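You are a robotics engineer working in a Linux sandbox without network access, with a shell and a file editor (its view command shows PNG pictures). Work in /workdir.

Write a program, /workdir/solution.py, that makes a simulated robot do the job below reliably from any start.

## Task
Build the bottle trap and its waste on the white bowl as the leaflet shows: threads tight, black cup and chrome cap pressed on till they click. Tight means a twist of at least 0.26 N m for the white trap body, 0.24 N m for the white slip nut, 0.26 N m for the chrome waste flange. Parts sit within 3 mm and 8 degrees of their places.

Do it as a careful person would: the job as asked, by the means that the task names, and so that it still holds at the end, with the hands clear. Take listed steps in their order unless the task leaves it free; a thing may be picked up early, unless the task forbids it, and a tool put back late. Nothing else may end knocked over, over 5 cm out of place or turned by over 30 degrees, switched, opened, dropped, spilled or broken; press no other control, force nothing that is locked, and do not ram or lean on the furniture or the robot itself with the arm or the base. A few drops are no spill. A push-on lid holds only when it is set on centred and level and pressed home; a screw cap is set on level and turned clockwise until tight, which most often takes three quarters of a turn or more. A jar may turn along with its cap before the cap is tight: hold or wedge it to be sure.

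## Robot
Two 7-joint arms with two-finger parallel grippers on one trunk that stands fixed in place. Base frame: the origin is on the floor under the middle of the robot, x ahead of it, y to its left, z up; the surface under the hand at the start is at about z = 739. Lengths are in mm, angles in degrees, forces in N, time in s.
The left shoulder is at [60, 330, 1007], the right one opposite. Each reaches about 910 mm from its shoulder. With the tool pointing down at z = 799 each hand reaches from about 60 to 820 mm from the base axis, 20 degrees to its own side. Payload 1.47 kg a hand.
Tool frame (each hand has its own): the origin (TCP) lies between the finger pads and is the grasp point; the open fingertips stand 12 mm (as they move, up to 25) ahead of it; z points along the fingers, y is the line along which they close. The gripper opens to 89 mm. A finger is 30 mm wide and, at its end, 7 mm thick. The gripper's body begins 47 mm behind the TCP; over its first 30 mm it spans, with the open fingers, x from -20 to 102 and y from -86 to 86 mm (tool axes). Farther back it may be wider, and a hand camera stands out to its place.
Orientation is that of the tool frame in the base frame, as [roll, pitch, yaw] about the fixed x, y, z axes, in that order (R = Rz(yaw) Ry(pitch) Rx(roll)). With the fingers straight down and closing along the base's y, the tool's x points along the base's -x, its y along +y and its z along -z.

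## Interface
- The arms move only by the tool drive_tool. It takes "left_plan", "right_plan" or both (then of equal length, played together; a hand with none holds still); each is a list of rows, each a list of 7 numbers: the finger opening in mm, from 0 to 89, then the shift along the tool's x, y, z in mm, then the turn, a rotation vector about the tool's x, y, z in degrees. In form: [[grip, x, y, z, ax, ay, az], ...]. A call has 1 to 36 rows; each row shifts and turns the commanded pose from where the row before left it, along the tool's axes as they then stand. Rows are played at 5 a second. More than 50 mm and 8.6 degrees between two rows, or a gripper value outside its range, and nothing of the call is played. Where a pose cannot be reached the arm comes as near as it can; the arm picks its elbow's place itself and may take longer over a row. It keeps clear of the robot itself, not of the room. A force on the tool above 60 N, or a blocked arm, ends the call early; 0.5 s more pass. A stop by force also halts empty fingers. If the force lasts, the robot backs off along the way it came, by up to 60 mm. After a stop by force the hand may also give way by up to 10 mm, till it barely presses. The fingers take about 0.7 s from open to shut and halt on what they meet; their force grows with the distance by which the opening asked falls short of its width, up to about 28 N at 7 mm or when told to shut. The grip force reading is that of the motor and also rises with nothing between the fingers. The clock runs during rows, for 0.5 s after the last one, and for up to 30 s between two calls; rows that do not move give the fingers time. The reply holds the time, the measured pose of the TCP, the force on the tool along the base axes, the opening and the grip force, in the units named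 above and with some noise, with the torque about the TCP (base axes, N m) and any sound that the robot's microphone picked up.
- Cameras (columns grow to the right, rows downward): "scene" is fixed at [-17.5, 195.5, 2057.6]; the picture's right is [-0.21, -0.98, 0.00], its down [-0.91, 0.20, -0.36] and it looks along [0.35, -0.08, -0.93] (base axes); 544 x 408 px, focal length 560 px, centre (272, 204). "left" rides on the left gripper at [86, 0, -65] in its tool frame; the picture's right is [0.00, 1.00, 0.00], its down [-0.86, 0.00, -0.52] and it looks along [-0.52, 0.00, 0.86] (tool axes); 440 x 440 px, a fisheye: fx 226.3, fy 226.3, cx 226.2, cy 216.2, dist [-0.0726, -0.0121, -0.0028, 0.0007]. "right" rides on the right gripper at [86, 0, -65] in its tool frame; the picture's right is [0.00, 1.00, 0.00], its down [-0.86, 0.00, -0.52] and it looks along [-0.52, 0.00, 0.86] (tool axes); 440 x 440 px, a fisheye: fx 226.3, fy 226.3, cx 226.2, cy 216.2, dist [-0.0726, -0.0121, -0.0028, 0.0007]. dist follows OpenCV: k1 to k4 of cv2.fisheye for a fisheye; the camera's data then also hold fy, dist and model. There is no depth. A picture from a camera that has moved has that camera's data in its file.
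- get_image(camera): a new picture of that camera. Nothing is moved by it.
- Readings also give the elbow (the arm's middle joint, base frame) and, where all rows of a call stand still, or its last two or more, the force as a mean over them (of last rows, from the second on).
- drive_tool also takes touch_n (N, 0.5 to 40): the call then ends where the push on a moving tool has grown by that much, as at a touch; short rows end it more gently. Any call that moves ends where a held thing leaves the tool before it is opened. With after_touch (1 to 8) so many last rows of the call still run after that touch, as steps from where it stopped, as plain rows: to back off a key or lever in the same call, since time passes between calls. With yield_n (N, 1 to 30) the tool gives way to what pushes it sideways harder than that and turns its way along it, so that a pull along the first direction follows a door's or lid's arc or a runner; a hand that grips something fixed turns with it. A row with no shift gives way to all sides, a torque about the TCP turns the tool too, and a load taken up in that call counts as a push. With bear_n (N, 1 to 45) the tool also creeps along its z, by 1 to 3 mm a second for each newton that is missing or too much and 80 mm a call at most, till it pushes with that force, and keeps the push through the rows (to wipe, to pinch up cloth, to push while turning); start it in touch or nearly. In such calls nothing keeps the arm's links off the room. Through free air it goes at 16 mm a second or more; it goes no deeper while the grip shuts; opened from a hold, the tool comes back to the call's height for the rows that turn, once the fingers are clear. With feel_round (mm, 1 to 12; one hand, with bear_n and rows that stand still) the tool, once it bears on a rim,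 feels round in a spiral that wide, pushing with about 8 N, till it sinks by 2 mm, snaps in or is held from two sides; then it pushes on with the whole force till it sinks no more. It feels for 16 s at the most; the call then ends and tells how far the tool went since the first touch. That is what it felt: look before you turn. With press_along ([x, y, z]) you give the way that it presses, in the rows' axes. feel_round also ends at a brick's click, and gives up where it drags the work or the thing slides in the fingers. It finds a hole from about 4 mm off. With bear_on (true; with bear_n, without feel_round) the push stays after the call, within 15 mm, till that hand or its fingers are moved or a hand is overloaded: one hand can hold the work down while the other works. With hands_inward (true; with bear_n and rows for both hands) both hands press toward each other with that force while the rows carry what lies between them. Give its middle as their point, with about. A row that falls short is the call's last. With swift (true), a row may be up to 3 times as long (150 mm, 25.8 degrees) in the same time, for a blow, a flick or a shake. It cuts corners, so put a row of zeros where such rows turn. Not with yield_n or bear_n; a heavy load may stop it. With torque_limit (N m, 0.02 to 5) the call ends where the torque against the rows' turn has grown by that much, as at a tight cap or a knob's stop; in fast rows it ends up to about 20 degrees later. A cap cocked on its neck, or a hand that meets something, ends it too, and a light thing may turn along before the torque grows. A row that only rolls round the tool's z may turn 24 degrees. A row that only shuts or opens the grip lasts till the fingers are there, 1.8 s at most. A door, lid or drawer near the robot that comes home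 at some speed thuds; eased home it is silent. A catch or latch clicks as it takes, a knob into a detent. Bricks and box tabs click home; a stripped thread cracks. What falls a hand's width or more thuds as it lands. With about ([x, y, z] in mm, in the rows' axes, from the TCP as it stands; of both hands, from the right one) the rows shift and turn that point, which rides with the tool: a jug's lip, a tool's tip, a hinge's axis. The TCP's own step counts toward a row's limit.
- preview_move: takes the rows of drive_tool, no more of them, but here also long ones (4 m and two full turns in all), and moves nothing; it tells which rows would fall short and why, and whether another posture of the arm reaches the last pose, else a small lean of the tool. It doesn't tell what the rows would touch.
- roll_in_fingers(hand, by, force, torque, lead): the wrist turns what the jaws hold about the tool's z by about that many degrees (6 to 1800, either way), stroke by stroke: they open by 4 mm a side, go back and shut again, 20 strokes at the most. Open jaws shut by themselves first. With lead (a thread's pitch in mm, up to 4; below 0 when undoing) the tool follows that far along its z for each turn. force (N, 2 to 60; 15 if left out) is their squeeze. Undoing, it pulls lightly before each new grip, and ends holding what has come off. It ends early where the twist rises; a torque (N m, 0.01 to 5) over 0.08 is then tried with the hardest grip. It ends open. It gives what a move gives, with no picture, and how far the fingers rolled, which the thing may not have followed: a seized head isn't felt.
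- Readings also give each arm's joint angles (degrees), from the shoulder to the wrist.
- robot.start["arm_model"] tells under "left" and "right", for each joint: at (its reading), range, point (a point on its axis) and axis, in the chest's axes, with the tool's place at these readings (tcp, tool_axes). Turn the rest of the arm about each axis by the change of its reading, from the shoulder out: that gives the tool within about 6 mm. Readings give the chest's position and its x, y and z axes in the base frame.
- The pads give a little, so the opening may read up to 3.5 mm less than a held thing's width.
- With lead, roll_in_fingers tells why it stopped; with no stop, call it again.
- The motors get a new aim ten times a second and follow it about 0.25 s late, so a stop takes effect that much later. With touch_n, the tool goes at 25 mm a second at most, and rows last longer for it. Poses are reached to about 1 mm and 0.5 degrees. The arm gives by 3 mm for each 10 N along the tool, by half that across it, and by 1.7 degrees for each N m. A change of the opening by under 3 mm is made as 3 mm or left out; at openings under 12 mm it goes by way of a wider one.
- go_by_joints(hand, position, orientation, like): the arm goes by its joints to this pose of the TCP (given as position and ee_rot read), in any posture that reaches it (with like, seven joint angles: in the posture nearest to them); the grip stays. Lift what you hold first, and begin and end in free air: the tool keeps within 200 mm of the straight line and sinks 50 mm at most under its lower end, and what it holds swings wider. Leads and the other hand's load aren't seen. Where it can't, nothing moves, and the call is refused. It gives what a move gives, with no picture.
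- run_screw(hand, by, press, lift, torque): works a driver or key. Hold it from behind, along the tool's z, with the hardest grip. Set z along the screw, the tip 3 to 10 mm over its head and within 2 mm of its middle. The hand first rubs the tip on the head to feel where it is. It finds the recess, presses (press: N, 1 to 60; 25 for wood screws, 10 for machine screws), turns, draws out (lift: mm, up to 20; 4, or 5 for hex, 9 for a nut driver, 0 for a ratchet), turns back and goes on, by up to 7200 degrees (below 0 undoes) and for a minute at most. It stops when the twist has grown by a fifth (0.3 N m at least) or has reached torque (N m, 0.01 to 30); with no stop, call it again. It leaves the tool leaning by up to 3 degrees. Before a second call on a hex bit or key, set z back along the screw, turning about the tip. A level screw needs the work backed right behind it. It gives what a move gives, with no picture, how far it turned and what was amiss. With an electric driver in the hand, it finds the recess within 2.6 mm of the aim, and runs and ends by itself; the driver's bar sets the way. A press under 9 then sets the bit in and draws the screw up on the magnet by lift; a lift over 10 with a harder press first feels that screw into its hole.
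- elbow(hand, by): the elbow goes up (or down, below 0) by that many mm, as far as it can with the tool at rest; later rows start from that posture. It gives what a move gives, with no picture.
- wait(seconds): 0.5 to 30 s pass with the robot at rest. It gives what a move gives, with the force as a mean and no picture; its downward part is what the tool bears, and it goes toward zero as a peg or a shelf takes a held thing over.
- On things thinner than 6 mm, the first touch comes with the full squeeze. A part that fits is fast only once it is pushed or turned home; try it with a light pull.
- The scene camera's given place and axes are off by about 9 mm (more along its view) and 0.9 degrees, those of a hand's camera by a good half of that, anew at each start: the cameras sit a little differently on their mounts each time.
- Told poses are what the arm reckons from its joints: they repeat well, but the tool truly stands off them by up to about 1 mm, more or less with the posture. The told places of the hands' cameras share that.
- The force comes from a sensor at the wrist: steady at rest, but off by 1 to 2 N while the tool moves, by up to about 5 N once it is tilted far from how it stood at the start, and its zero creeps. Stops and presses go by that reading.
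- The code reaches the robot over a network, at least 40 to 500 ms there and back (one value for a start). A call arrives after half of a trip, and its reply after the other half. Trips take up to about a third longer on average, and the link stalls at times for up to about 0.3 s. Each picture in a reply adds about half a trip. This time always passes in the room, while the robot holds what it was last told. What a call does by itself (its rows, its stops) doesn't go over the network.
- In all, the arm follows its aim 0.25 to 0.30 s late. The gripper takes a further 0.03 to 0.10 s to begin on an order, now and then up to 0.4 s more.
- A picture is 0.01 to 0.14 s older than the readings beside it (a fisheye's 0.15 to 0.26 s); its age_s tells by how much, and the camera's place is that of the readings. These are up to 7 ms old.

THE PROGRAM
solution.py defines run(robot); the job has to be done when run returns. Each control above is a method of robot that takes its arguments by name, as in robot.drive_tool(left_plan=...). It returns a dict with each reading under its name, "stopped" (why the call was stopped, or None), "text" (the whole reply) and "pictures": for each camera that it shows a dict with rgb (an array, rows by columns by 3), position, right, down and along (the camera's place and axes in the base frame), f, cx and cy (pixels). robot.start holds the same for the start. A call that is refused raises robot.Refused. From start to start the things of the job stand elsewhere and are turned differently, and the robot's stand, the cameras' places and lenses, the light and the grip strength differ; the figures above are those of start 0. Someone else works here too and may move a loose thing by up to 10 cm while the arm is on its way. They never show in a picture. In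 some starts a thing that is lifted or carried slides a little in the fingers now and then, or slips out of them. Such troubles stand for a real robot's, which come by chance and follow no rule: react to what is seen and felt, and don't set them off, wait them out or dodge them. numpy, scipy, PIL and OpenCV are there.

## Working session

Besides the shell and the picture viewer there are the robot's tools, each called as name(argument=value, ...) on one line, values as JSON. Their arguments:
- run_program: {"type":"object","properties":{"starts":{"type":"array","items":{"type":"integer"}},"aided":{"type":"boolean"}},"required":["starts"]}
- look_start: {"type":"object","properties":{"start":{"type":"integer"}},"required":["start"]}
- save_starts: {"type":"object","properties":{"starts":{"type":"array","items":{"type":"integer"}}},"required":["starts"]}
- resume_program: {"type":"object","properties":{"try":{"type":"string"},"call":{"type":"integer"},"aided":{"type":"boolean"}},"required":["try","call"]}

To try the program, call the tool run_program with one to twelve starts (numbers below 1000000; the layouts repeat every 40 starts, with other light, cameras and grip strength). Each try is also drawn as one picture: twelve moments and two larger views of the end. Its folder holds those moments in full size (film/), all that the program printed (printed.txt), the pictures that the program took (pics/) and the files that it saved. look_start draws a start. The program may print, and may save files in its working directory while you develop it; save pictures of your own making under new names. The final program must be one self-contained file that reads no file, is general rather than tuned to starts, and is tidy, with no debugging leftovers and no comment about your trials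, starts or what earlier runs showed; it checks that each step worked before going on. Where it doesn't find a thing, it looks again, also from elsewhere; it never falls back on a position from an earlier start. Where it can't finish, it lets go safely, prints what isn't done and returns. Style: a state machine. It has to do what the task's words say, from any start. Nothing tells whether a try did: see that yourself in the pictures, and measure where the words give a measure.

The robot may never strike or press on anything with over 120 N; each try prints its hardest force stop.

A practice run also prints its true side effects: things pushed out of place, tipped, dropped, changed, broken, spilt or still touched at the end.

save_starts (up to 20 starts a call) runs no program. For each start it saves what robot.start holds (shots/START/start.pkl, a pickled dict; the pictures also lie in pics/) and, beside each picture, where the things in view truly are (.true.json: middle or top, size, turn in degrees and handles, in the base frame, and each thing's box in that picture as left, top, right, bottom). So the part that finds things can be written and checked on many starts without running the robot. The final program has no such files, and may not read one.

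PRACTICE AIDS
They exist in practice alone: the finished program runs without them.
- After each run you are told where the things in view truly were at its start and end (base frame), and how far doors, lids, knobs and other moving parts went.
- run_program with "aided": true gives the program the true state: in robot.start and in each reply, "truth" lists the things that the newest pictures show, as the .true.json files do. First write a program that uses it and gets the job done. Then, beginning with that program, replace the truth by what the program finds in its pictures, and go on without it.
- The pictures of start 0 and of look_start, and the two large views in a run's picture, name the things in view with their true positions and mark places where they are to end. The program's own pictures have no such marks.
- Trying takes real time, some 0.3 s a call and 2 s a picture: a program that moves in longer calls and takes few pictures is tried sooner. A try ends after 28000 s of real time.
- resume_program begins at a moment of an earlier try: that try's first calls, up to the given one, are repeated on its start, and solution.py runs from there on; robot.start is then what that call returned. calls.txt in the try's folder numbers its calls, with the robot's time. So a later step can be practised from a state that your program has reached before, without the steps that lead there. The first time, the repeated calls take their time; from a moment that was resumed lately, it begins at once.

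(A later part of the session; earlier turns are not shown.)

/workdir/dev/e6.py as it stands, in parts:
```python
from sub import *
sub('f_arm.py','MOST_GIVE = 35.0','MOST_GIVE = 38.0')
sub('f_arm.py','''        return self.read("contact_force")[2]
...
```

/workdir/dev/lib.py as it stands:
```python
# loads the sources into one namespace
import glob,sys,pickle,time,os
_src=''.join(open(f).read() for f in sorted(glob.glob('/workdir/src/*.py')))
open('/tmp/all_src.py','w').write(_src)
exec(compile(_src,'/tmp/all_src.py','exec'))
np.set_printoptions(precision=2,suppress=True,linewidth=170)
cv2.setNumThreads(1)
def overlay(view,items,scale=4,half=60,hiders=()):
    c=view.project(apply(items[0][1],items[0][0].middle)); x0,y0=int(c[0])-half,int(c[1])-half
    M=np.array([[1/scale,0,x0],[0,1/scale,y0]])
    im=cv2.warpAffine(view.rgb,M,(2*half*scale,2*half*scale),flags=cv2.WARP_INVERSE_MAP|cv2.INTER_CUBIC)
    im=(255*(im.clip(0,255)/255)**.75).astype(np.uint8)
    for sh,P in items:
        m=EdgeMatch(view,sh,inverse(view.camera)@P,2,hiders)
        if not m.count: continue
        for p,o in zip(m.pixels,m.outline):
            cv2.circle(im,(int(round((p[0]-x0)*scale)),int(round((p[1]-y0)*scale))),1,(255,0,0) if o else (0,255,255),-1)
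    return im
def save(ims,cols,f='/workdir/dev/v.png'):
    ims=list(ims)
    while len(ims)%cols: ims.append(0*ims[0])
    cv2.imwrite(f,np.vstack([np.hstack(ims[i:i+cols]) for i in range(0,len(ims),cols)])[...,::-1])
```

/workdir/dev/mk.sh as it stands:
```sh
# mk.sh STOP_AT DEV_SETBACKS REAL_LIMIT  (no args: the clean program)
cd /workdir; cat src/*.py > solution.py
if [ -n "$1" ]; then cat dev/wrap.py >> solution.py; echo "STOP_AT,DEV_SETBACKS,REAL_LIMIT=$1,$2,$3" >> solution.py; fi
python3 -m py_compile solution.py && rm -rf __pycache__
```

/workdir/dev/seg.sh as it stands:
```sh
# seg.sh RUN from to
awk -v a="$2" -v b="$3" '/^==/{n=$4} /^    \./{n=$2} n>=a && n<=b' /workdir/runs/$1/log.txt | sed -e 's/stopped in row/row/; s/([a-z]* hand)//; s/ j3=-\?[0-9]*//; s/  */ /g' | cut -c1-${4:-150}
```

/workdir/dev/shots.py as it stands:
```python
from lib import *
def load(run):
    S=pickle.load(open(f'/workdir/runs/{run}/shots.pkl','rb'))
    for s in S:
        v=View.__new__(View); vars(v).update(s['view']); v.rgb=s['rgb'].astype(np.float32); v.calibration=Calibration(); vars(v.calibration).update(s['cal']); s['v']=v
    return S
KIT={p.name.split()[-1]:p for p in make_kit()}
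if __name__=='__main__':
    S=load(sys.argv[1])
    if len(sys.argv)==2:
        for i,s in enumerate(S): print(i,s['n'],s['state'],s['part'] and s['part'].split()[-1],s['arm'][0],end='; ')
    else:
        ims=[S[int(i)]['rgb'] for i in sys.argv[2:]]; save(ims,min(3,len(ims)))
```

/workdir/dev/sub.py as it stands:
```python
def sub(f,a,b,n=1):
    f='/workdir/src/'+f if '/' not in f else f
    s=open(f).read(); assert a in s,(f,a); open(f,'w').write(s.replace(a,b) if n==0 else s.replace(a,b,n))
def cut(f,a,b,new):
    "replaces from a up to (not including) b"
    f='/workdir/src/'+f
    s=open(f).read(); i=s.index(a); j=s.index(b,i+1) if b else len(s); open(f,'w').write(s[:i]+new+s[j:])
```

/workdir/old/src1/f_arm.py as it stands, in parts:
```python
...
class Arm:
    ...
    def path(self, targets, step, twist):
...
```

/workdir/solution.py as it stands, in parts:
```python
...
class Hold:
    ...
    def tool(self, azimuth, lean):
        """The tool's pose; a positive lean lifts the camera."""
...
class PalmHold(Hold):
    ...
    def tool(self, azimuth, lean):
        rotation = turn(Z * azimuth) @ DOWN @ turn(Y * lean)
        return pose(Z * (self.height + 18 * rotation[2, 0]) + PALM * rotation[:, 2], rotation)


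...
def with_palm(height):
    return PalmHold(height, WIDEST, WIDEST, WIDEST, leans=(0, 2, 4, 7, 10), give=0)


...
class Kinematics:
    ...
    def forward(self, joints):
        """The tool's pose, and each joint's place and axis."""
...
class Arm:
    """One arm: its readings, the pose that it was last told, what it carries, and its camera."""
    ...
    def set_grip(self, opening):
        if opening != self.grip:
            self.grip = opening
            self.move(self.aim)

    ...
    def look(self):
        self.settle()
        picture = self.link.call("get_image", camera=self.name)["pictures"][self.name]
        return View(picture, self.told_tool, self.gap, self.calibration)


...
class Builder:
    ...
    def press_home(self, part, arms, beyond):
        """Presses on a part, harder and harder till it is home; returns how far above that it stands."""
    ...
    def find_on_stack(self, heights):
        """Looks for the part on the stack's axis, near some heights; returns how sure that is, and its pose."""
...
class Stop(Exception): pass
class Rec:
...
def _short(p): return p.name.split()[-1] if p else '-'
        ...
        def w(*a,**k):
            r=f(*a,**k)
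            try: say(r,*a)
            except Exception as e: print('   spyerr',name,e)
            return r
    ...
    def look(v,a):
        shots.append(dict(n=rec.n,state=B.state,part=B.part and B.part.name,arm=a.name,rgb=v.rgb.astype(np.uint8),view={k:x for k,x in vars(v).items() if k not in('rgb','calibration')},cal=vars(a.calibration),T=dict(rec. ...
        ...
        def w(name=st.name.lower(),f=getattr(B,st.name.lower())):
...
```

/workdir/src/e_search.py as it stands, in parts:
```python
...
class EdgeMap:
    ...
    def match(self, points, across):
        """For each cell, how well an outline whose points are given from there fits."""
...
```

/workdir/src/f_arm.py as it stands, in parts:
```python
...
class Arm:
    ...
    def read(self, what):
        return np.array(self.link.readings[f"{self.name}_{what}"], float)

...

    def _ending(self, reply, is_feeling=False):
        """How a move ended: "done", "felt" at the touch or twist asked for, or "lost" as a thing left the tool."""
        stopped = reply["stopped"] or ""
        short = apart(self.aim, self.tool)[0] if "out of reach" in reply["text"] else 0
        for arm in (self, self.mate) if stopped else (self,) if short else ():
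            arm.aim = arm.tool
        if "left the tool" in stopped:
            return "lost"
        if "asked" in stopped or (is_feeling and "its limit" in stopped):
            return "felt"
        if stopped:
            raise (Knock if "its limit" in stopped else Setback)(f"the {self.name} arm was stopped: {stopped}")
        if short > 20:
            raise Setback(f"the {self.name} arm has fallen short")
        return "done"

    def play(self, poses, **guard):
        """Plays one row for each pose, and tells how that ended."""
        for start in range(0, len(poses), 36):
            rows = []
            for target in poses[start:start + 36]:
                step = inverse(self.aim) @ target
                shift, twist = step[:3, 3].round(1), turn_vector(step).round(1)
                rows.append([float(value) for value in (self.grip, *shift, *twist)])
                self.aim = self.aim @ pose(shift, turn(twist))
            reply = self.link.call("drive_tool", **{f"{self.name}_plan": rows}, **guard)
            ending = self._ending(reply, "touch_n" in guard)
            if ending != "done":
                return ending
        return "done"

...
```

```bash
cd /workdir/dev; cat t42.py; cat > t50.py <<'EOF'
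from shots import *
import glob
for run in sorted(glob.glob('/workdir/runs/'+sys.argv[1])):
    S=load(os.path.basename(run)); last=None; out=[]
    for i,s in enumerate(S):
        t=s['T'].get('green bowl seal')
        if t and s['part'] not in('green bowl seal',) and t!=last: out.append(f"{i}:{s['state'][:3]}.{s['part'].split()[-1]} z{t['foot_top_z'][0]-s['level']:.0f} t{t['tilt']:.0f} {t['size']}")
        last=t
    print(os.path.basename(run),len(out),out[-3:])
EOF
python3 t50.py '044_*' | cut -c1-260
```

```text
import pickle,sys
S=pickle.load(open('../runs/'+sys.argv[1]+'/shots.pkl','rb')); a,b=map(int,sys.argv[2:4])
for s in S:
    if a<=s['n']<=b:
        T=s['T']; print(s['n'],s['state'],s['part'].split()[-1],*['%s %s y%.0f t%d z%.0f|'%(k.split()[-1],T[k]['centre'][:2],T[k]['yaw'],T[k]['tilt'],T[k]['foot_top_z'][0]) for k in T if k.split()[-1] in sys.argv[4].split(',')])
044_start1020 6 ['68:che.nut z49 t0 [52.0, 52.0, 9.0]', '70:che.nut z49 t0 [52.0, 52.0, 9.0]', '96:che.flange z49 t0 [52.0, 52.0, 9.0]']
044_start1021 6 ['73:che.pipe z49 t0 [52.0, 52.0, 9.0]', '90:che.nut z49 t0 [52.0, 52.0, 9.0]', '125:che.cap z49 t0 [52.0, 52.0, 9.0]']
044_start1023 7 ['74:che.nut z50 t0 [52.0, 52.0, 9.0]', '95:che.flange z50 t0 [52.0, 52.0, 9.0]', '102:che.catcher z50 t0 [52.0, 52.0, 9.0]']
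044_start1025 4 ['46:che.body z49 t0 [52.0, 52.0, 9.0]', '67:che.nut z49 t0 [52.0, 52.0, 9.0]', '69:che.nut z49 t0 [52.0, 52.0, 9.0]']
044_start1026 5 ['64:che.nut z49 t0 [52.0, 52.0, 9.0]', '66:che.nut z49 t0 [52.0, 52.0, 9.0]', '89:che.flange z49 t0 [52.0, 52.0, 9.0]']
044_start1027 6 ['65:che.nut z50 t0 [52.0, 52.0, 9.0]', '72:che.cup z50 t0 [52.0, 52.0, 9.0]', '86:che.flange z50 t0 [52.0, 52.0, 9.0]']
044_start1029 0 []
044_start1038 4 ['42:che.body z49 t0 [52.0, 52.0, 9.0]', '67:che.nut z49 t0 [52.0, 52.0, 9.0]', '88:che.flange z49 t0 [52.0, 52.0, 9.0]']
044_start1049 4 ['60:che.body z50 t0 [52.0, 52.0, 9.0]', '74:che.washer z50 t0 [52.0, 52.0, 9.0]', '83:che.nut z50 t0 [52.0, 52.0, 9.0]']
044_start1057 8 ['90:che.flange z50 t0 [52.0, 52.0, 9.0]', '97:che.catcher z50 t0 [52.0, 52.0, 9.0]', '104:che.cap z50 t0 [52.0, 52.0, 9.0]']
044_start1059 5 ['69:che.nut z50 t0 [52.0, 52.0, 9.0]', '92:che.flange z50 t0 [52.0, 52.0, 9.0]', '107:che.cap z50 t0 [52.0, 52.0, 9.0]']
044_start1075 0 []
```

```bash
cd /workdir/dev; grep "^== " ../runs/048_start2018/log.txt | grep -E "nut|body" | tr '\n' ';' | cut -c1-900; echo; sh seg.sh 048_start2009 405 500 135 | grep -v "go<\|fit see_load" | head -70
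```

```text
== locate body 173 266s real 351;== grasp body 180 278s real 365;== set_on body 189 290s real 382;== screw body 198 305s real 405;== recover body 235 399s real 664;== inspect body 236 401s real 665;== screw body 242 408s real 673;== check body 277 463s real 855;== aim_outlet body 284 471s real 863;== check body 291 490s real 897;== choose body 298 498s real 905;== locate nut 385 605s real 1073;== grasp nut 393 616s real 1084;== recover nut 400 626s real 1094;== choose nut 401 628s real 1095;== locate nut 401 628s real 1095;== recover nut 407 634s real 1102;== choose nut 407 634s real 1102;== locate nut 407 634s real 1102;== grasp nut 414 643s real 1111;== set_on nut 422 655s real 1130;== screw nut 432 675s real 1162;== check nut 473 767s real 1500;== aim_outlet nut 480 776s real 1509;== check nut 486 792s real 1529;== choose nut 493 801s real 1538;

 support 0.76 [0.4 0.3 0. ] 
 . 410 642s r set_on<run 2 [450.9 -92.4 984.1] F [ 0.7 -0.1 0.2] Tz 0.06 g 19.5 
 . 411 644s r lower<set_on 4 [451.6 -92. 977.7] F [0.7 0.1 0.9] Tz 0.06 g 19.2 row 4 : TOUCH
 . 412 645s r set_grip<push_on 1 [450.8 -92.8 977.8] F [0.6 0.1 1.8] Tz 0.07 g 13.5 
 . 413 646s r bear<push_on 3 [450. -92.1 975.9] F [ 0.3 1.2 10.4] Tz 0.06 g 13.5 
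 . 414 647s r bear<push_on 2 [450.9 -92.8 977.1] F [0.3 0.5 3.8] Tz 0.05 g 13.5 
 . 415 648s r set_grip<let_go 1 [450.8 -92.5 977.8] F [0. 0.3 4.3] Tz 0.06 g 0.0 
 . 416 650s r back_out<let_go 3 [ 450.8 -93.4 1012.9] F [ 0.6 -0.5 0. ] Tz 0.05 g 0.0 
== check washer 416 650s real 1178
 outlet 0.83 yaw 45 
 fit find_on_stack washer 0.19 moved [ 0.5 -0.2 1.3] 
CHECK: the blue cone washer isn't seen at its place
== recover washer 422 656s real 1186
== inspect washer 422 656s real 1186
 outlet 0.83 yaw 45 
 fit find_on_stack washer 0.18 moved [-0.1 0.1 -1.2] 
 fit find_on_stack washer 0.20 moved [-0.2 -0.2 -1.1] 
 fit find_on_stack washer 0.19 moved [ 0.4 -0. -4.9] 
 fit find_on_stack washer 0.18 moved [ 1. -0.1 -7.2] 
 fit find_on_stack washer 0.26 moved [ 0.1 0.1 -0.9] 
 fit find_on_stack washer 0.25 moved [ 0.5 0.7 -4.3] 
 fit find_on_stack washer 0.20 moved [-0.5 -0.3 0.1] 
 fit find_on_stack washer 0.27 moved [-1.1 0.4 -1.1] 
 fit find_on_stack washer 0.54 moved [-1.8 -1.9 3.7] 
 fit find_on_stack washer 0.72 moved [-0.6 1.3 4.8] 
 fit find_on_stack washer 0.73 moved [-0.3 1.1 2.4] 
 fit find_on_stack washer 0.74 moved [-0.1 1.3 -2.9] 
 fit find_on_stack washer 0.47 moved [-0.8 -1.1 -0.6] 
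== press washer 428 663s real 1194
 . 429 666s r set_grip<go 1 [ 452.7 -86.9 1006. ] F [-0.1 0. 0.1] Tz -0.02 g 36.0 
 . 432 668s r press_home<press 1 [ 452.8 -87.4 1005.4] F [ 0. -0.2 0.2] Tz -0.02 g 36.0 
 . 433 672s r press_with<press_home 36 [452.9 -87.3 978.5] F [ 0.2 -0.2 1. ] Tz -0.01 g 36.0 row 15 : TOUCH
 . 434 673s r bear<press_with 2 [451.7 -87.1 976.4] F [ 0.3 -0.8 5.5] Tz -0.02 g 36.8 
 . 435 674s r bear<press_with 1 [451.7 -87.9 974.5] F [ 0.3 -0.5 5.4] Tz -0.02 g 36.8 
 . 436 675s r bear<press_with 2 [451.5 -86.9 971.7] F [ 0.9 -0.4 7.4] Tz -0.03 g 43.5 
 . 437 677s r bear<press_with 1 [451.6 -86.6 972.8] F [-1.1 -0.4 15.5] Tz 0.01 g 35.2 
 . 438 678s r bear<press_with 2 [452.2 -87.3 972.5] F [-0.3 -0.9 20.1] Tz -0.01 g 35.2 
 . 439 679s r bear<press_with 2 [449.1 -85. 968.3] F [-3.9 2.1 23.7] Tz -0.01 g 43.5 
 . 440 680s r bear<press_with 2 [450.4 -84.8 969.6] F [-4.3 1.1 30.9] Tz -0.01 g 41.2 
 . 441 681s r bear<press_with 2 [450.5 -84.8 969.3] F [-4.2 0.3 38.5] Tz -0.07 g 42.0 
 . 442 684s r bear<press_home 7 [452.7 -86.7 973.7] F [ 0. -0.5 2.7] Tz -0.01 g 35.5 row 7 : the held thing left the tool
 . 443 685s r bear<press_home 2 [452.9 -86.9 972.8] F [-0.9 -0.3 6.4] Tz -0.02 g 36.0 
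 . 444 687s r set_grip<press_home 1 [452.8 -87. 973. ] F [ 0. -0.3 0.3] Tz -0.01 g 47.5 
 . 445 688s r back_out<press_home 3 [ 452.2 -86.9 1010.1] F [ 0.1 -0.2 0.1] Tz -0.02 g 47.5 
 pressed washer 54.7 clicks 0
PRESS: the blue cone washer stands 54.7 mm off its place
== recover washer 445 688s real 1272
== inspect washer 445 688s real 1272
 outlet 0.78 yaw 46 
 fit find_on_stack washer 0.19 moved [-0.3 1.2 -1. ] 
 fit find_on_stack washer 0.20 moved [ 0.3 0.7 -0.1] 
 fit find_on_stack washer 0.20 moved [ 1.3 1. -3.2] 
 fit find_on_stack washer 0.21 moved [ 2. 1.3 -6.5] 
 fit find_on_stack washer 0.22 moved [ 0.6 0.4 -1.3] 
 fit find_on_stack washer 0.25 moved [ 1.8 0.6 -3.7] 
 fit find_on_stack washer 0.21 moved [-1.3 -0.5 0.1] 
 fit find_on_stack washer 0.25 moved [-0.7 -0.4 1.4] 
 fit find_on_stack washer 0.41 moved [-1.2 0.6 3.7] 
 fit find_on_stack washer 0.46 moved [-1.4 0.1 -0.1] 
 fit find_on_stack washer 0.51 moved [-1.5 0.6 -0.1] 
 fit find_on_stack washer 0.53 moved [-0.6 0.7 -4.6] 
 fit find_on_stack washer 0.43 moved [-0.3 0.5 -2.8] 
== press washer 451 694s real 1278
 . 452 696s r set_grip<go 1 [ 452.5 -87.3 1005.6] F [ 0.1 -0.2 0.2] Tz -0.01 g 35.5 
 . 455 699s r press_home<press 1 [ 452.9 -87.3 1005.5] F [-0.1 -0.2 0.1] Tz -0.01 g 35.5 
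 . 456 703s r press_with<press_home 36 [453.6 -85.9 973.8] F [ 0.2 -0.3 0.8] Tz -0.01 g 35.5 row 17 : TOUCH
 . 457 704s r bear<press_with 2 [451.3 -87.8 973.1] F [0.3 1. 6.9] Tz -0.03 g 36.0 
 . 458 705s r bear<press_with 1 [451.4 -86.9 972.2] F [ 0.4 1. 10.7] Tz -0.06 g 37.2 
 . 459 707s r bear<press_with 2 [451.7 -86.8 971.2] F [ 1. 1.7 18.3] Tz -0.03 g 38.8 
 . 460 708s r bear<press_with 2 [452.1 -86.6 970.2] F [ 0.6 0.9 26.4] Tz -0.04 g 39.2 
```

```bash
cd /workdir/dev; sh seg.sh 048_start2009 461 505 135 | grep -v "go<\|fit see_load" | head -50; python3 - <<'EOF'
import pickle
S=pickle.load(open('/workdir/runs/048_start2009/shots.pkl','rb'))
print([(i,s['n'],s['state']) for i,s in enumerate(S) if 400<s['n']<500])
EOF
```

```text
 . 461 709s r bear<press_with 2 [452.4 -86.8 969.3] F [ 1.7 1.4 34.4] Tz -0.04 g 41.2 
 . 462 711s r bear<press_home 7 [452.1 -87.2 971.4] F [ 0.2 -0.4 1.2] Tz -0.02 g 36.0 row 7 : the held thing left the tool
 . 463 712s r bear<press_home 1 [453.3 -86.5 971.4] F [-0.5 -0.2 3.4] Tz -0.01 g 36.0 
 . 464 713s r set_grip<press_home 1 [452.4 -86.4 970. ] F [-0.1 -0.4 1.9] Tz -0.02 g 48.0 
 . 465 714s r back_out<press_home 3 [ 452.7 -87.1 1010.4] F [ 0. -0.1 0.1] Tz -0.01 g 48.0 
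 pressed washer 54.6 clicks 0
PRESS: the blue cone washer stands 54.6 mm off its place
== recover washer 465 714s real 1330
== inspect washer 465 714s real 1330
 outlet 0.81 yaw 47 
 fit find_on_stack washer 0.89 moved [-0.3 0.3 -0.9] 
 fit find_on_stack washer 0.87 moved [-0.1 0.4 -5.5] 
 fit find_on_stack washer 0.81 moved [ 0.2 0.6 -10.1] 
 fit find_on_stack washer 0.54 moved [-0.1 0.4 -0.6] 
 fit find_on_stack washer 0.51 moved [ 0.6 0.5 -4.7] 
 fit find_on_stack washer 0.46 moved [ 1.9 0.6 -7.4] 
 fit find_on_stack washer 0.27 moved [ 0.1 -0.5 -1.5] 
 fit find_on_stack washer 0.19 moved [ 0.1 -0.4 -0.8] 
 fit find_on_stack washer 0.32 moved [ 0.3 -3.6 2.6] 
 fit find_on_stack washer 0.33 moved [ 1.3 -2.8 1.7] 
 fit find_on_stack washer 0.46 moved [-1.7 0.3 1.4] 
 fit find_on_stack washer 0.48 moved [-1.2 1. -1.8] 
 fit find_on_stack washer 0.50 moved [-0. 0.4 -4.9] 
== check washer 471 721s real 1337
 outlet 0.80 yaw 47 
 fit find_on_stack washer 0.86 moved [-0.3 0.4 -1. ] 
== choose washer 477 729s real 1344
== locate nut 477 729s real 1344
 refine nut 0.88 
 fit is_at nut 0.90 moved [-0.2 -0.1 -0. ] 
== grasp nut 484 740s real 1355
 . 485 742s r set_grip<go 1 [276.3 -1.2 858.9] F [-0.1 -0.1 0. ] Tz -0.01 g 64.0 
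 fit is_at nut 0.90 moved [ 0. 0.1 -0. ] 
 refine nut 0.89 
 . 489 748s r reach_in<grasp 10 [275.2 -1.2 786.3] F [-0.1 -0.1 0.4] Tz -0.02 g 64.0 
 . 490 749s r set_grip<grasp 1 [275.2 -1.2 786.7] F [0. 0.1 0.2] Tz -0.02 g 49.2 
 . 491 751s r back_out<grasp 4 [274.7 -1.1 835.1] F [0. 0.1 0.1] Tz -0.02 g 49.2 
 load right lean 0 State.SET_ON
== set_on nut 493 752s real 1373
 support 0.79 [-0.7 0.3 0. ] 
 . 499 758s r set_on<run 3 [452.7 -86.4 983.8] F [-0.4 0.1 0.5] Tz -0.02 g 49.2 
 . 500 765s r lower<set_on 34 [453.1 -85.8 919.5] F [-0.1 0. 0.2] Tz -0.02 g 49.2 row 32 : TOUCH
 . 501 767s r lower<set_on 5 [452.8 -86. 912.6] F [-1.1 -0.8 4.7] Tz -0.01 g 49.2 
 . 502 768s r set_grip<let_go 1 [452.7 -86.1 912.6] F [ 0.1 -0.1 0.4] Tz -0.01 g 64.5 
 . 503 770s r back_out<let_go 7 [451.8 -86.7 995.9] F [0. 0. 0.] Tz -0.02 g 64.5 
== screw nut 503 770s real 1410
 . 504 772s r set_grip<go 1 [451.8 -86.6 995.9] F [ 0. -0.1 0.2] Tz -0.01 g 61.2 
 wrench right 0 -292.1435145426932 -4.143514542693197
[(72, 404, 'grasp'), (73, 409, 'set_on'), (74, 419, 'check'), (75, 422, 'check'), (76, 425, 'inspect'), (77, 428, 'inspect'), (78, 448, 'inspect'), (79, 451, 'inspect'), (80, 468, 'inspect'), (81, 471, 'inspect'), (82, 474, 'check'), (83, 477, 'check'), (84, 481, 'locate'), (85, 484, 'locate'), (86, 488, 'grasp'), (87, 493, 'grasp'), (88, 498, 'set_on')]
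```

```bash
cd /workdir/dev; python3 shots.py 048_start2009 73 74 75 78 79 80 >/dev/null
```

```text
(no output)
```

View /workdir/dev/v.png

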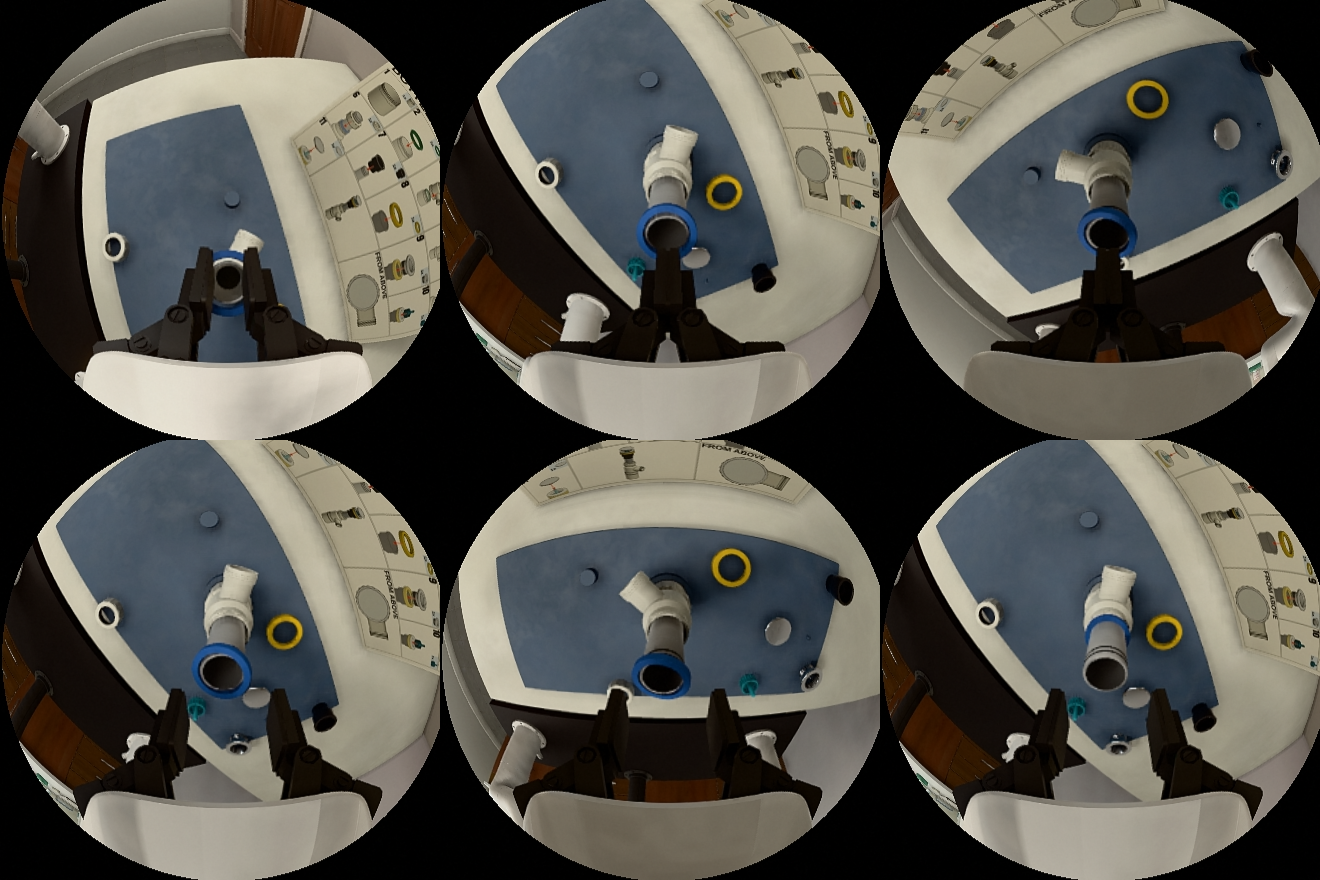

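```bash
cd /workdir/dev; sh mk.sh 12 8 3000; python3 rs.py 048_start2009:428; cat >> ../solution.py <<'EOF'
def EXPERIMENT(B,rec):
    def T(l):
        B.arm.look(); print('TRUTH',l,[(t['centre'],t['tilt'],t['size'],round(t['foot_top_z'][0]-B.bench.level)) for t in (rec.T.get('blue cone washer'),rec.T.get('grey inlet pipe')) if t])
    try:
        T('before'); w=B.part
        w.press=with_palm(67.7); w.forces=(9,)
        B.press_home(w,B.pilot.arms,5); T('palm')
        B.find_on_stack([w.home]); T('x')
    finally: raise Stop('done')
EOF
```

```text
048_start2009 press 662.8
```

resume_program(try="048_start2009", call=428, aided=true)

```text
start 2009: the program ran to its end; ended at 662 s after 2 calls; force stops 0; side effects: none; picture: runs/049_start2009/film.png
truly, at the start (base frame, mm): green bowl seal middle [362.0, -143.0, 760.0], turned 158.0 degrees; grey inlet pipe middle [476.0, -20.0, 803.0], turned -167.0 degrees; blue cone washer middle [371.0, 92.0, 760.0], turned 149.0 degrees; yellow basin gasket middle [501.0, -179.0, 761.0], turned 119.0 degrees; teal hair catcher middle [294.0, -240.0, 778.0], turned -115.0 degrees; white trap body middle [510.0, 171.0, 780.0], turned 86.0 degrees; white slip nut middle [274.0, -3.0, 766.0], turned -171.0 degrees; black waste cup middle [506.0, -391.0, 779.0], turned -70.0 degrees; chrome waste flange middle [311.0, -379.0, 772.0], turned -83.0 degrees; chrome waste cap middle [405.0, -272.0, 765.0], turned 20.0 degrees; white trap bowl middle [451.0, -87.0, 784.0], turned -91.0 degrees; trap parts board middle [406.0, -87.0, 759.0], turned -91.0 degrees; trap leaflet middle [729.0, -83.0, 879.0], turned -89.0 degrees
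truly, at the end (base frame, mm): green bowl seal middle [451.0, -88.0, 810.0], turned -80.0 degrees; grey inlet pipe middle [450.0, -88.0, 901.0], turned 177.0 degrees; blue cone washer middle [451.0, -88.0, 885.0], turned 162.0 degrees; yellow basin gasket middle [501.0, -179.0, 761.0], turned 119.0 degrees; teal hair catcher middle [294.0, -240.0, 778.0], turned -115.0 degrees; white trap body middle [461.0, -78.0, 842.0], turned 43.0 degrees; white slip nut middle [274.0, -3.0, 766.0], turned -171.0 degrees; black waste cup middle [506.0, -391.0, 779.0], turned -70.0 degrees; chrome waste flange middle [311.0, -379.0, 772.0], turned -83.0 degrees; chrome waste cap middle [405.0, -272.0, 765.0], turned 20.0 degrees; white trap bowl middle [451.0, -88.0, 784.0], turned 33.0 degrees; trap parts board middle [406.0, -87.0, 759.0], turned -91.0 degrees; trap leaflet middle [729.0, -83.0, 879.0], turned -89.0 degrees
done built 3 t=661 real=2
```

```bash
cd /workdir/runs; cat 049_start2009/log.txt | cut -c1-200; cd ../dev; cat > t51.sh <<'EOF'
for r in "$@"; do echo -n "$(basename $r): "; awk '/^== set_on washer/{f=1} /^== (choose|recover|press) washer/{if(f)exit} f' $r/log.txt | grep -E "lower<|push_on|bear<set_on|let_go|fit find_on_stack" | sed -E 's/^ +\. [0-9]+ [0-9]+s (.) ([a-z_]+)<[a-z_]+ [0-9]+ \[ *[-0-9.]+ +[-0-9.]+ +([-0-9.]+) *\] F \[ *([-0-9.]+) +([-0-9.]+) +([-0-9.]+) *\] Tz [-0-9.]+ g ([0-9.]+).*/\3\/\6/; s/ +fit find_on_stack washer ([0-9.]+) moved \[ *[-0-9.]+ +[-0-9.]+ +([-0-9.]+) *\].*/[\1 dz\2]/' | tr '\n' ' '; echo; done
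EOF
sh t51.sh ../runs/048_* ../runs/044_*
```

```text
== calibrate washer 428 663s real 0
TRUTH before [([451.0, -88.0, 885.0], 0, [42.0, 42.0, 9.0], 125), ([450.0, -88.0, 901.0], 0, [32.0, 32.0, 95.0], 98)]
RESULT done built 3 t=661 real=2 
048_start2000: 968./3. 966./-0.5 962.2/6.1 962.1/1.3 962./0.8 1004.4/0.6 [0.85 dz-0.6] 
048_start2001: 965.4/2.2 964.5/-0.3 960.2/5.3 960.1/0.6 960./-0.2 1002.5/-0.4 [0.89 dz-0.1] 
048_start2002: 978./2.7 975.2/-0.9 971.5/6.7 971.6/0.1 971.5/-0.3 1014.2/-0.5 [0.88 dz-1.1] 
048_start2003: 972.8/2. 971.2/-0.4 965.3/5.6 965.3/1.1 964.9/0.4 1007.5/-0.1 [0.76 dz-0.9] 
048_start2004: 971.3/4.1 969.1/0.2 964.9/6.8 965./1.6 965./0.9 1007.1/0.8 [0.86 dz0.1] 
048_start2005: 969.8/0.6 969.8/-0.2 964.5/2.9 964.8/0.5 964.7/-0.3 1004.6/-0.6 [0.91 dz-0.7] 
048_start2006: 972.3/3.8 972.1/4.2 970.5/10.8 970./-0.7 970.9/0.2 1006.8/0.4 [0.83 dz-1.3] 
048_start2008: 973./1.9 971.1/-1.5 967.2/3.5 966.9/-0.6 967./-0.8 1009.5/-1. [0.88 dz-1.3] 
048_start2009: 977.7/0.9 977.8/1.8 975.9/10.4 977.1/3.8 977.8/4.3 1012.9/0. [0.19 dz1.3] 
048_start2013: 973.5/2.4 972.4/0.3 967.4/5.2 967.5/1.4 967.5/0.1 1010.4/-0.5 [0.89 dz-0.9] 
048_start2015: 961.3/2.1 959.6/-0.9 954.6/5.1 954.4/1.3 954.4/0.2 996.3/0. [0.81 dz-1.7] 
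048_start2018: 979./4.1 975.9/0.8 971.8/7.6 971.4/1.9 971.4/0.7 1014.3/0.5 [0.80 dz-1.] 
044_start1020: 979.2/0.7 973.8/3.7 973.8/0.4 973.7/-0.1 1014.8/-0.3 [0.88 dz-1.] 
044_start1021: 977.4/3.6 971.5/4.3 971.6/0.3 971.6/0.3 1013.4/0.2 [0.88 dz-0.9] 
044_start1023: 968.7/2.9 967.2/10.8 968.1/2.6 968.8/3.6 1003.2/-0.2 [0.88 dz-1.5] 
044_start1025: 969.3/2.9 962.1/4.7 962.1/0.1 962.1/-0.3 1005.4/-0.6 [0.83 dz-1.3] 
044_start1026: 958.6/2.6 952.8/5.8 952.7/-0.1 953.5/0.3 995.4/0.1 [0.81 dz-1.3] 
044_start1027: 961.7/3.9 956./6.6 956.2/2.3 956.1/1.5 998.3/1.5 [0.82 dz-0.6] 
044_start1029: 
044_start1038: 964.3/0.6 958.2/4.4 958.1/1.3 957.8/0.3 999.5/0.1 [0.77 dz-1.] 
044_start1049: 976.7/3.1 975.3/11.9 974.8/-1.2 975.1/0.4 1011.9/0.4 [0.83 dz-2.1] 
044_start1057: 971.6/3.2 964.2/6.1 964.3/1.3 964.2/-0.1 1007./-0.3 [0.85 dz-1.7] 
044_start1059: 973.6/2.5 967.4/6.8 967.2/1. 967.1/0.4 1010.1/0.4 [0.90 dz-1.] 
044_start1075: 
```

```bash
cd /workdir/dev; cat > t52.sh <<'EOF'
for r in "$@"; do echo -n "$(basename $r): "; awk '/^== press washer/{f=1} /^== (choose|recover|check) washer/{f=0} f' $r/log.txt | grep -E "press_with|press_home|pressed" | sed -E 's/^ +\. [0-9]+ [0-9]+s (.) ([a-z_]+)<[a-z_]+ [0-9]+ \[ *[-0-9.]+ +[-0-9.]+ +([-0-9]+)[.0-9]* *\] F \[ *([-0-9.]+) +([-0-9.]+) +([-0-9]+)[.0-9]* *\] Tz [-0-9.]+ g ([0-9]+).*/\3\/\6g\7/' | tr '\n' ' '; echo; done
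EOF
sh t52.sh $(ls -d ../runs/0[234]* | while read d; do [ -f $d/log.txt ] && grep -q "^== press washer" $d/log.txt && echo $d; done) | awk '{split($2,a,"/"); split($3,b,"/"); if (a[1]-b[1]<60) print}' | cut -c1-260
```

```text
024_start3: 1000/0g36 970/0g36 960/0g36 910/3g36 
024_start6: 999/-0g36 966/0g36 966/9g36 964/18g37 965/1g35 975/0g35 1003/-0g35    pressed washer 54.9 clicks 0 998/-0g35 968/1g35 967/10g36 965/18g38 967/0g35 966/2g35 1003/-0g35    pressed washer 55.9 clicks 0 999/-0g35 966/0g35 965/9g36 964/20g38 966/0g35 96
032_start28: 995/0g35 969/1g35 968/9g36 967/18g36 940/1g35 905/2g35 904/27g38 905/2g35 940/1g35 999/0g35    pressed washer -0.5 clicks 0 
039_start1032: 989/-0g36 964/0g36 963/6g36 963/10g36 962/18g37 961/26g38 961/0g36 961/0g36 994/-0g36    pressed washer 61.8 clicks 0 989/-0g36 961/0g36 960/6g36 960/10g36 957/16g37 955/17g37 941/0g36 935/-0g36 899/0g36 898/26g38 899/1g36 929/-0g36 994/-0g36   
048_start2009: 1005/0g36 978/1g36 976/5g36 974/5g36 971/7g43 972/15g35 972/20g35 968/23g43 969/30g41 969/38g42 973/2g35 972/6g36 973/0g47 1010/0g47    pressed washer 54.7 clicks 0 1005/0g35 973/0g35 973/6g36 972/10g37 971/18g38 970/26g39 969/34g41 971/1g36 971
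```

```bash
cd /workdir/dev; sh mk.sh 3 8 3000; python3 rs.py 048_start2018:235; cat >> ../solution.py <<'EOF'
_lk=Arm.look
def _look(a):
    v=_lk(a); T=a.link.robot.T; print('TRUTH',[(k.split()[-1],T[k]['centre'],T[k]['tilt'],T[k]['yaw']) for k in('green bowl seal','white trap body','white trap bowl') if k in T]); return v
Arm.look=_look
EOF
```

```text
048_start2018 recover 399.4
```

resume_program(try="048_start2018", call=235, aided=true)

```text
start 2018: the program ran to its end; ended at 498 s after 64 calls; force stops 1, the hardest at 60 N; side effects: none; picture: runs/050_start2018/film.png
truly, at the start (base frame, mm): green bowl seal middle [324.0, 174.0, 760.0], turned -91.0 degrees; grey inlet pipe middle [457.0, 41.0, 806.0], turned -20.0 degrees; blue cone washer middle [610.0, 217.0, 763.0], turned -48.0 degrees; yellow basin gasket middle [568.0, -241.0, 764.0], turned -126.0 degrees; teal hair catcher middle [369.0, -225.0, 780.0], turned 105.0 degrees; white trap body middle [553.0, 318.0, 783.0], turned -141.0 degrees; white slip nut middle [420.0, 139.0, 768.0], turned -111.0 degrees; black waste cup middle [373.0, 24.0, 781.0], turned -20.0 degrees; chrome waste flange middle [380.0, -68.0, 774.0], turned -95.0 degrees; chrome waste cap middle [399.0, -146.0, 767.0], turned 176.0 degrees; white trap bowl middle [519.0, 31.0, 786.0], turned -95.0 degrees; trap parts board middle [474.0, 35.0, 762.0], turned -95.0 degrees
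truly, at the end (base frame, mm): grey inlet pipe middle [503.0, -148.0, 806.0], turned -20.0 degrees; blue cone washer middle [613.0, 222.0, 763.0], turned -48.0 degrees; yellow basin gasket middle [571.0, -236.0, 764.0], turned -126.0 degrees; teal hair catcher middle [372.0, -221.0, 780.0], turned 105.0 degrees; white trap body middle [529.0, 24.0, 844.0], turned -60.0 degrees; white slip nut middle [423.0, 143.0, 768.0], turned -111.0 degrees; black waste cup middle [376.0, 28.0, 781.0], turned -20.0 degrees; chrome waste flange middle [383.0, -64.0, 774.0], turned -95.0 degrees; chrome waste cap middle [402.0, -141.0, 767.0], turned 176.0 degrees; white trap bowl middle [522.0, 36.0, 786.0], turned -70.0 degrees; trap parts board middle [477.0, 39.0, 762.0], turned -95.0 degrees; trap leaflet middle [794.0, -5.0, 882.0], turned -101.0 degrees
stop at built 2 t=498 real=240
```

```bash
cd /workdir/runs; grep -E "TRUTH|^==" 050_start2018/log.txt | cut -c1-200
```

```text
== calibrate body 235 399s real 0
== recover body 235 399s real 0
== inspect body 236 401s real 1
TRUTH [('seal', [519.0, 31.0, 813.0], 0, 41.0), ('body', [506.0, 28.0, 844.0], 0, -168.0), ('bowl', [519.0, 31.0, 786.0], 0, -179.0)]
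TRUTH [('seal', [519.0, 31.0, 813.0], 0, 41.0), ('body', [506.0, 28.0, 844.0], 0, -168.0), ('bowl', [519.0, 31.0, 786.0], 0, -179.0)]
== screw body 242 411s real 12
== check body 278 467s real 195
TRUTH [('seal', [522.0, 35.0, 813.0], 0, -70.0), ('body', [524.0, 49.0, 844.0], 0, 80.0), ('bowl', [522.0, 35.0, 786.0], 0, 70.0)]
TRUTH [('seal', [522.0, 35.0, 813.0], 0, -70.0), ('body', [524.0, 49.0, 844.0], 0, 80.0), ('bowl', [522.0, 35.0, 786.0], 0, 70.0)]
== aim_outlet body 285 476s real 204
== check body 292 491s real 233
TRUTH [('seal', [522.0, 36.0, 813.0], 0, 150.0), ('body', [529.0, 24.0, 844.0], 0, -60.0), ('bowl', [522.0, 36.0, 786.0], 0, -70.0)]
TRUTH [('seal', [522.0, 36.0, 813.0], 0, 150.0), ('body', [529.0, 24.0, 844.0], 0, -60.0), ('bowl', [522.0, 36.0, 786.0], 0, -70.0)]
== choose body 299 498s real 240
```

```bash
cd /workdir/runs; ls 048_start2000/film; python3 -c "
from PIL import Image
im=Image.open('048_start2000/film.png'); print(im.size)"
```

```text
00_0s.png
01_41s.png
02_78s.png
03_132s.png
04_205s.png
05_288s.png
06_412s.png
07_565s.png
08_734s.png
09_907s.png
10_1065s.png
11_1203s.png
(1280, 1000)
```

View /workdir/runs/048_start2000/film.png

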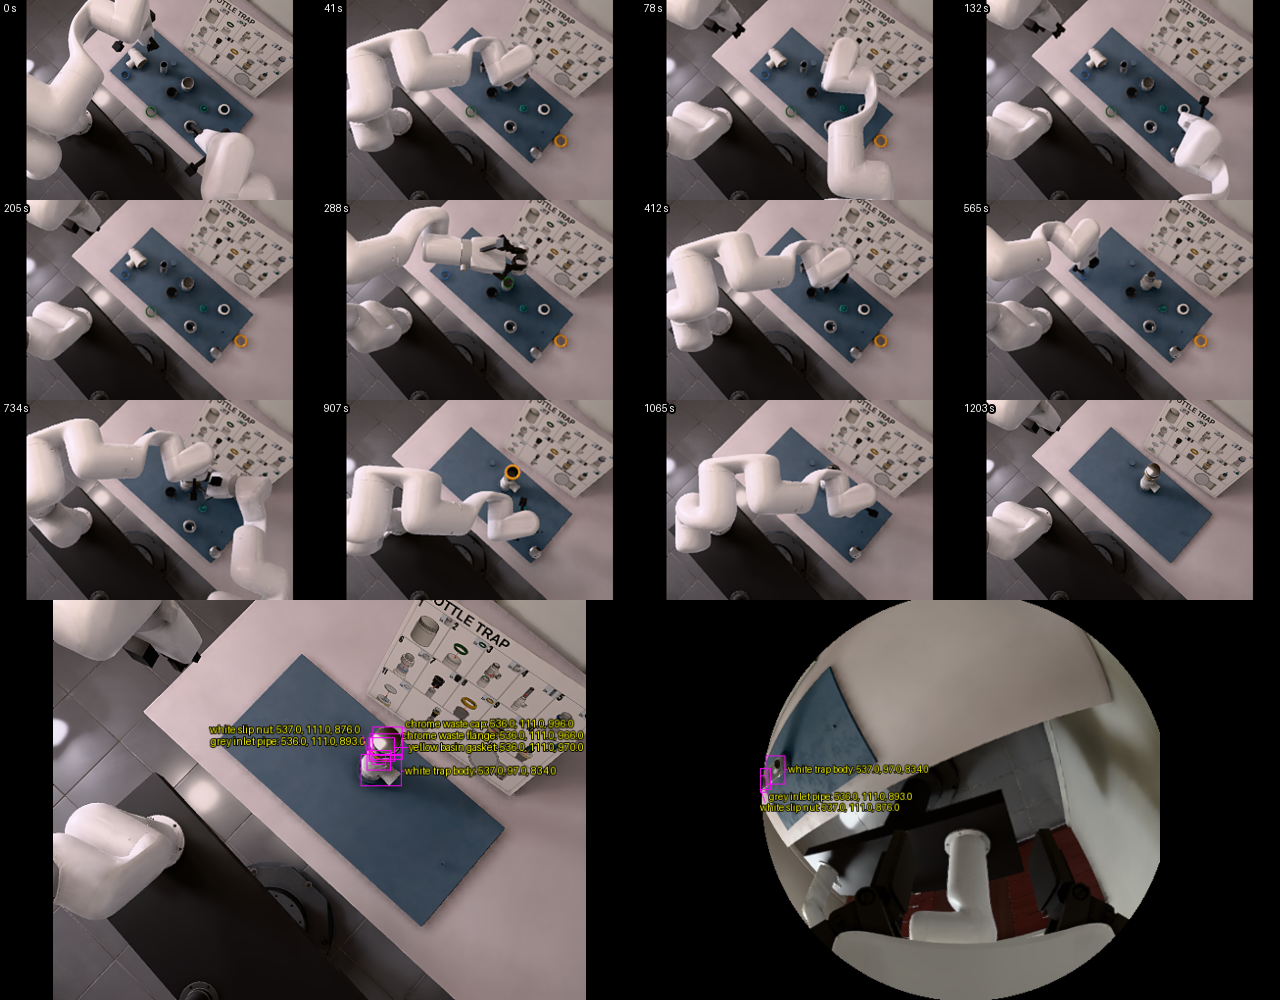

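```bash
cd /workdir/dev; cat > ed.py <<'EOF'
from sub import *
sub('f_arm.py','self._ending(reply, "touch_n" in guard)','self._ending(reply, bool(guard))')
sub('f_arm.py','def _ending(self, reply, is_feeling=False):','def _ending(self, reply, is_guarded=False):')
sub('f_arm.py','(is_feeling and "its limit" in stopped)','(is_guarded and "its limit" in stopped)')
EOF
python3 ed.py; cd ../runs; for r in 03[2-9]_* 040_* 044_* 048_*; do [ -f $r/log.txt ] && grep -E "^[A-Z_]+: " $r/log.txt | sort -u; done | sed -E 's/-?[0-9]+\.[0-9]/N/; s/row [0-9]+//' | cut -c1-90 | sort | uniq -c | sort -rn | head -60; for r in 03[2-9]_* 040_* 044_* 048_*; do [ -f $r/log.txt ] && echo $r $(tail -1 $r/log.txt | cut -c1-30); done | grep -v "built 10" | tr '\n' ';'
```

```text
      5 LOCATE: the green bowl seal has moved
      5 GRASP: the green bowl seal has moved
      4 SET_DOWN: the left arm didn't get there: stopped (left hand): the force on the tool passed
      3 SURVEY: the green bowl seal isn't to be seen
      3 SCREW: the fingers have missed the chrome waste flange
      3 PRESS: the grey inlet pipe stands N mm off its place
      3 PRESS: the green bowl seal stands N mm off its place
      3 PRESS: the blue cone washer stands N mm off its place
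      3 LOCATE: the blue cone washer has moved
      3 LOCATE: the black waste cup has moved
      3 GRASP: the white trap body has slipped out
      3 GRASP: the blue cone washer has moved
      3 GRASP: the black waste cup has moved
      3 CALIBRATE: the bowl isn't to be seen
      2 SURVEY: the yellow basin gasket isn't to be seen
      2 SET_ON: the green bowl seal isn't seen in the fingers
      2 SCREW: the right hand has met something on its way
      2 SCREW: the left arm was stopped: stopped in  (left hand): the force on the tool passed its
      2 LOCATE: the yellow basin gasket has gone
      2 GRASP: the yellow basin gasket has moved
      2 GRASP: the green bowl seal isn't seen in the fingers
      2 CHECK: the teal hair catcher isn't seen at its place
      2 CHECK: the blue cone washer isn't seen at its place
      1 SURVEY: the white trap body isn't to be seen
      1 SURVEY: the grey inlet pipe isn't to be seen
      1 SET_ON: the yellow basin gasket isn't seen in the fingers
      1 SET_ON: the white trap body has slipped out
      1 SET_ON: the white slip nut has slipped out
      1 SET_ON: the teal hair catcher isn't seen in the fingers
      1 SET_ON: the grey inlet pipe is no longer seen at its place
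      1 SET_ON: the chrome waste cap has slipped out
      1 SET_ON: the black waste cup isn't seen in the fingers
      1 SET_ON: the black waste cup is no longer seen at its place
      1 SET_DOWN: the left arm didn't get there: stopped in  (left hand): the force on the tool pa
      1 SCREW: there is no clear way for the right arm
      1 SCREW: the thread of the chrome waste flange has jammed
      1 PRESS: the right arm didn't get there: stopped in  (right hand): the force on the tool pas
      1 PRESS: the right arm didn't get there: stopped in  (right hand): the arm was blocked; the 
      1 PRESS: the left arm didn't get there: stopped in  (left hand): the arm was blocked; the co
      1 PRESS: the hand has passed by the black waste cup
      1 PRESS: the hand didn't meet the yellow basin gasket
      1 PRESS: the fingers didn't meet the grey inlet pipe
      1 LOCATE: there is no viewpoint within reach
      1 LOCATE: the yellow basin gasket has moved
      1 LOCATE: the white trap body has moved
      1 LOCATE: the white slip nut has moved
      1 LOCATE: the green bowl seal has gone
      1 LOCATE: the chrome waste flange has moved
      1 LOCATE: the blue cone washer has gone
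      1 LOCATE: the black waste cup has gone
      1 GRASP: there is no way to take the grey inlet pipe
      1 GRASP: there is no way to take the green bowl seal
      1 GRASP: there is no way to take the blue cone washer
      1 GRASP: the teal hair catcher has slipped out
      1 GRASP: the right hand has met something on its way
      1 GRASP: the left hand has met something on its way
      1 GRASP: the fingers have missed the white slip nut
      1 GRASP: the fingers have missed the teal hair catcher
      1 GRASP: the fingers have missed the chrome waste flange
      1 GRASP: the blue cone washer isn't seen in the fingers
032_start28 RESULT setbacks built 7 t=1355;032_start30 RESULT setbacks built 2 t=1268;032_start35 RESULT setbacks built 2 t=955;033_start30 RESULT stop at built 3 t=651 r;034_start35 RESULT stop at built 3 t=613 r;035_start28 RESULT x built 7 t=1108 real=4;036_start28;037_start28 RESULT stop at built 8 t=1170;038_start1002 RESULT setbacks built 6 t=1570;038_start1003 RESULT setbacks built 0 t=1372;038_start1005 RESULT setbacks built 6 t=1839;039_start1017 RESULT setbacks built 5 t=1584;040_start1017 RESULT setbacks built 1 t=965;040_start1019 RESULT setbacks built 4 t=714;044_start1029 RESULT setbacks built 0 t=1205;044_start1075 RESULT setbacks built 0 t=1388;
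```

```bash
cd /workdir/runs; cat > ../dev/t53.py <<'EOF'
import glob,re,sys,os
for g in sys.argv[1:]:
  for f in sorted(glob.glob('/workdir/runs/'+g+'/log.txt')):
    L=open(f).read().split('\n')
    for i,l in enumerate(L):
        if re.match(r'[A-Z_]+: .*(slipped out|seen in the fingers)',l):
            j=max(k for k in range(i) if 'set_grip<grasp' in L[k])
            P=lambda s:[float(x) for x in re.search(r'\[([^\]]*)\]',s)[1].split()]
            t=lambda s:int(re.search(r' (\d+)s ',s)[1])
            ev=[(t(s)-t(L[j]),s.split()[4],round(P(s)[2]-P(L[j])[2]),'L'*('left the' in s)+'T'*('thud' in s)) for s in L[j+1:i] if s.startswith('    .') and ('left the' in s or 'thud' in s) and ' F ' in s]
            nxt=[s.split()[1] for s in L[i:] if s.startswith('==')][:9]
            print(f.split('/')[3][1:].replace('_start','.'),l.split(': ')[0],re.search(r'(\w+) (has|isn)',l)[1],ev,' '.join(n[:5] for n in nxt))
EOF
python3 ../dev/t53.py '02*' '03*' '04[048]*' | cut -c1-200
```

```text
20.3 GRASP body [] recov set_d recov set_d
22.31 GRASP pipe [(1, 'back_out<grasp', 48, 'L')] recov choos locat recov choos locat recov choos locat
24.1 SET_ON cap [(5, 'go<approach', 128, 'LT')] recov choos surve choos locat grasp set_o press check
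24.22 GRASP body [(1, 'back_out<grasp', 48, 'L')] recov choos surve choos locat grasp set_o screw recov
24.24 GRASP body [(2, 'back_out<grasp', 48, 'L')] recov choos surve choos locat grasp set_d choos locat
32.21 SET_ON cup [] recov set_d choos locat grasp set_o press check choos
32.21 SET_ON catcher [] recov set_d choos locat grasp set_o press check choos
32.29 SET_ON seal [] recov set_d choos locat grasp set_o recov set_d choos
32.29 SET_ON seal [] recov set_d choos locat grasp set_o recov set_d choos
32.29 SET_ON seal [] recov set_d choos locat grasp set_o press check choos
38.1000 SET_ON nut [(6, 'go<approach', 129, 'LT')] recov choos surve choos locat grasp set_o screw check
38.1004 GRASP washer [] recov set_d choos locat recov choos locat grasp set_o
38.1015 GRASP catcher [] recov choos surve choos locat grasp set_o press check
38.1035 SET_ON seal [] recov set_d choos locat grasp set_o press check choos
39.1017 GRASP body [(2, 'back_out<grasp', 49, 'L')] recov choos surve choos locat grasp set_o screw check
39.1043 SET_ON gasket [] recov set_d choos locat recov choos surve choos locat
40.1037 SET_ON cap [(8, 'go<approach', 221, 'LT')] recov choos surve choos locat grasp set_o press check
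44.1021 GRASP seal [] recov set_d choos locat recov choos locat grasp set_o
44.1021 GRASP body [(1, 'back_out<grasp', 47, 'L')] recov choos surve choos locat grasp set_o screw recov
44.1029 GRASP seal [] recov set_d choos locat recov choos surve choos locat
48.2001 SET_ON body [(4, 'go<approach', 128, 'T'), (5, 'go<approach', 128, 'L')] recov choos surve choos locat grasp set_o screw check
48.2002 GRASP body [(1, 'back_out<grasp', 48, 'L')] recov choos surve choos locat grasp set_o screw recov
```

```bash
cd /workdir/dev; cat > drop.py <<'EOF'

# ---- drop injection
_rng=np.random.default_rng(int(time.time()*1e6)%2**32); _todo={}
_sw=Arm.swing_to
def _swing_to(a,target,joints):
    l=a.load
    if l and _todo.setdefault(l.part.name,_rng.random()<DROP_P):
        _todo[l.part.name]=False; share=_rng.choice([0,_rng.uniform(.2,.8),1],p=[.4,.5,.1])
        if share:
            q=a.joints+share*(joints-a.joints); _sw(a,a.kinematics.forward(q)[0],q)
        print('DROP',_short(l.part),'share %.2f'%share,a.tool[:3,3])
        a.set_grip(l.hold.clear); a.look(); a.set_grip(l.hold.grip); print('DROPPED',a.link.robot.T.get(l.part.name))
        if share==1: return
    return _sw(a,target,joints)
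Arm.swing_to=_swing_to
EOF
sh mk.sh 12 30 6000; cat drop.py >> ../solution.py; echo "DROP_P=0.5" >> ../solution.py
```

```text
(no output)
```

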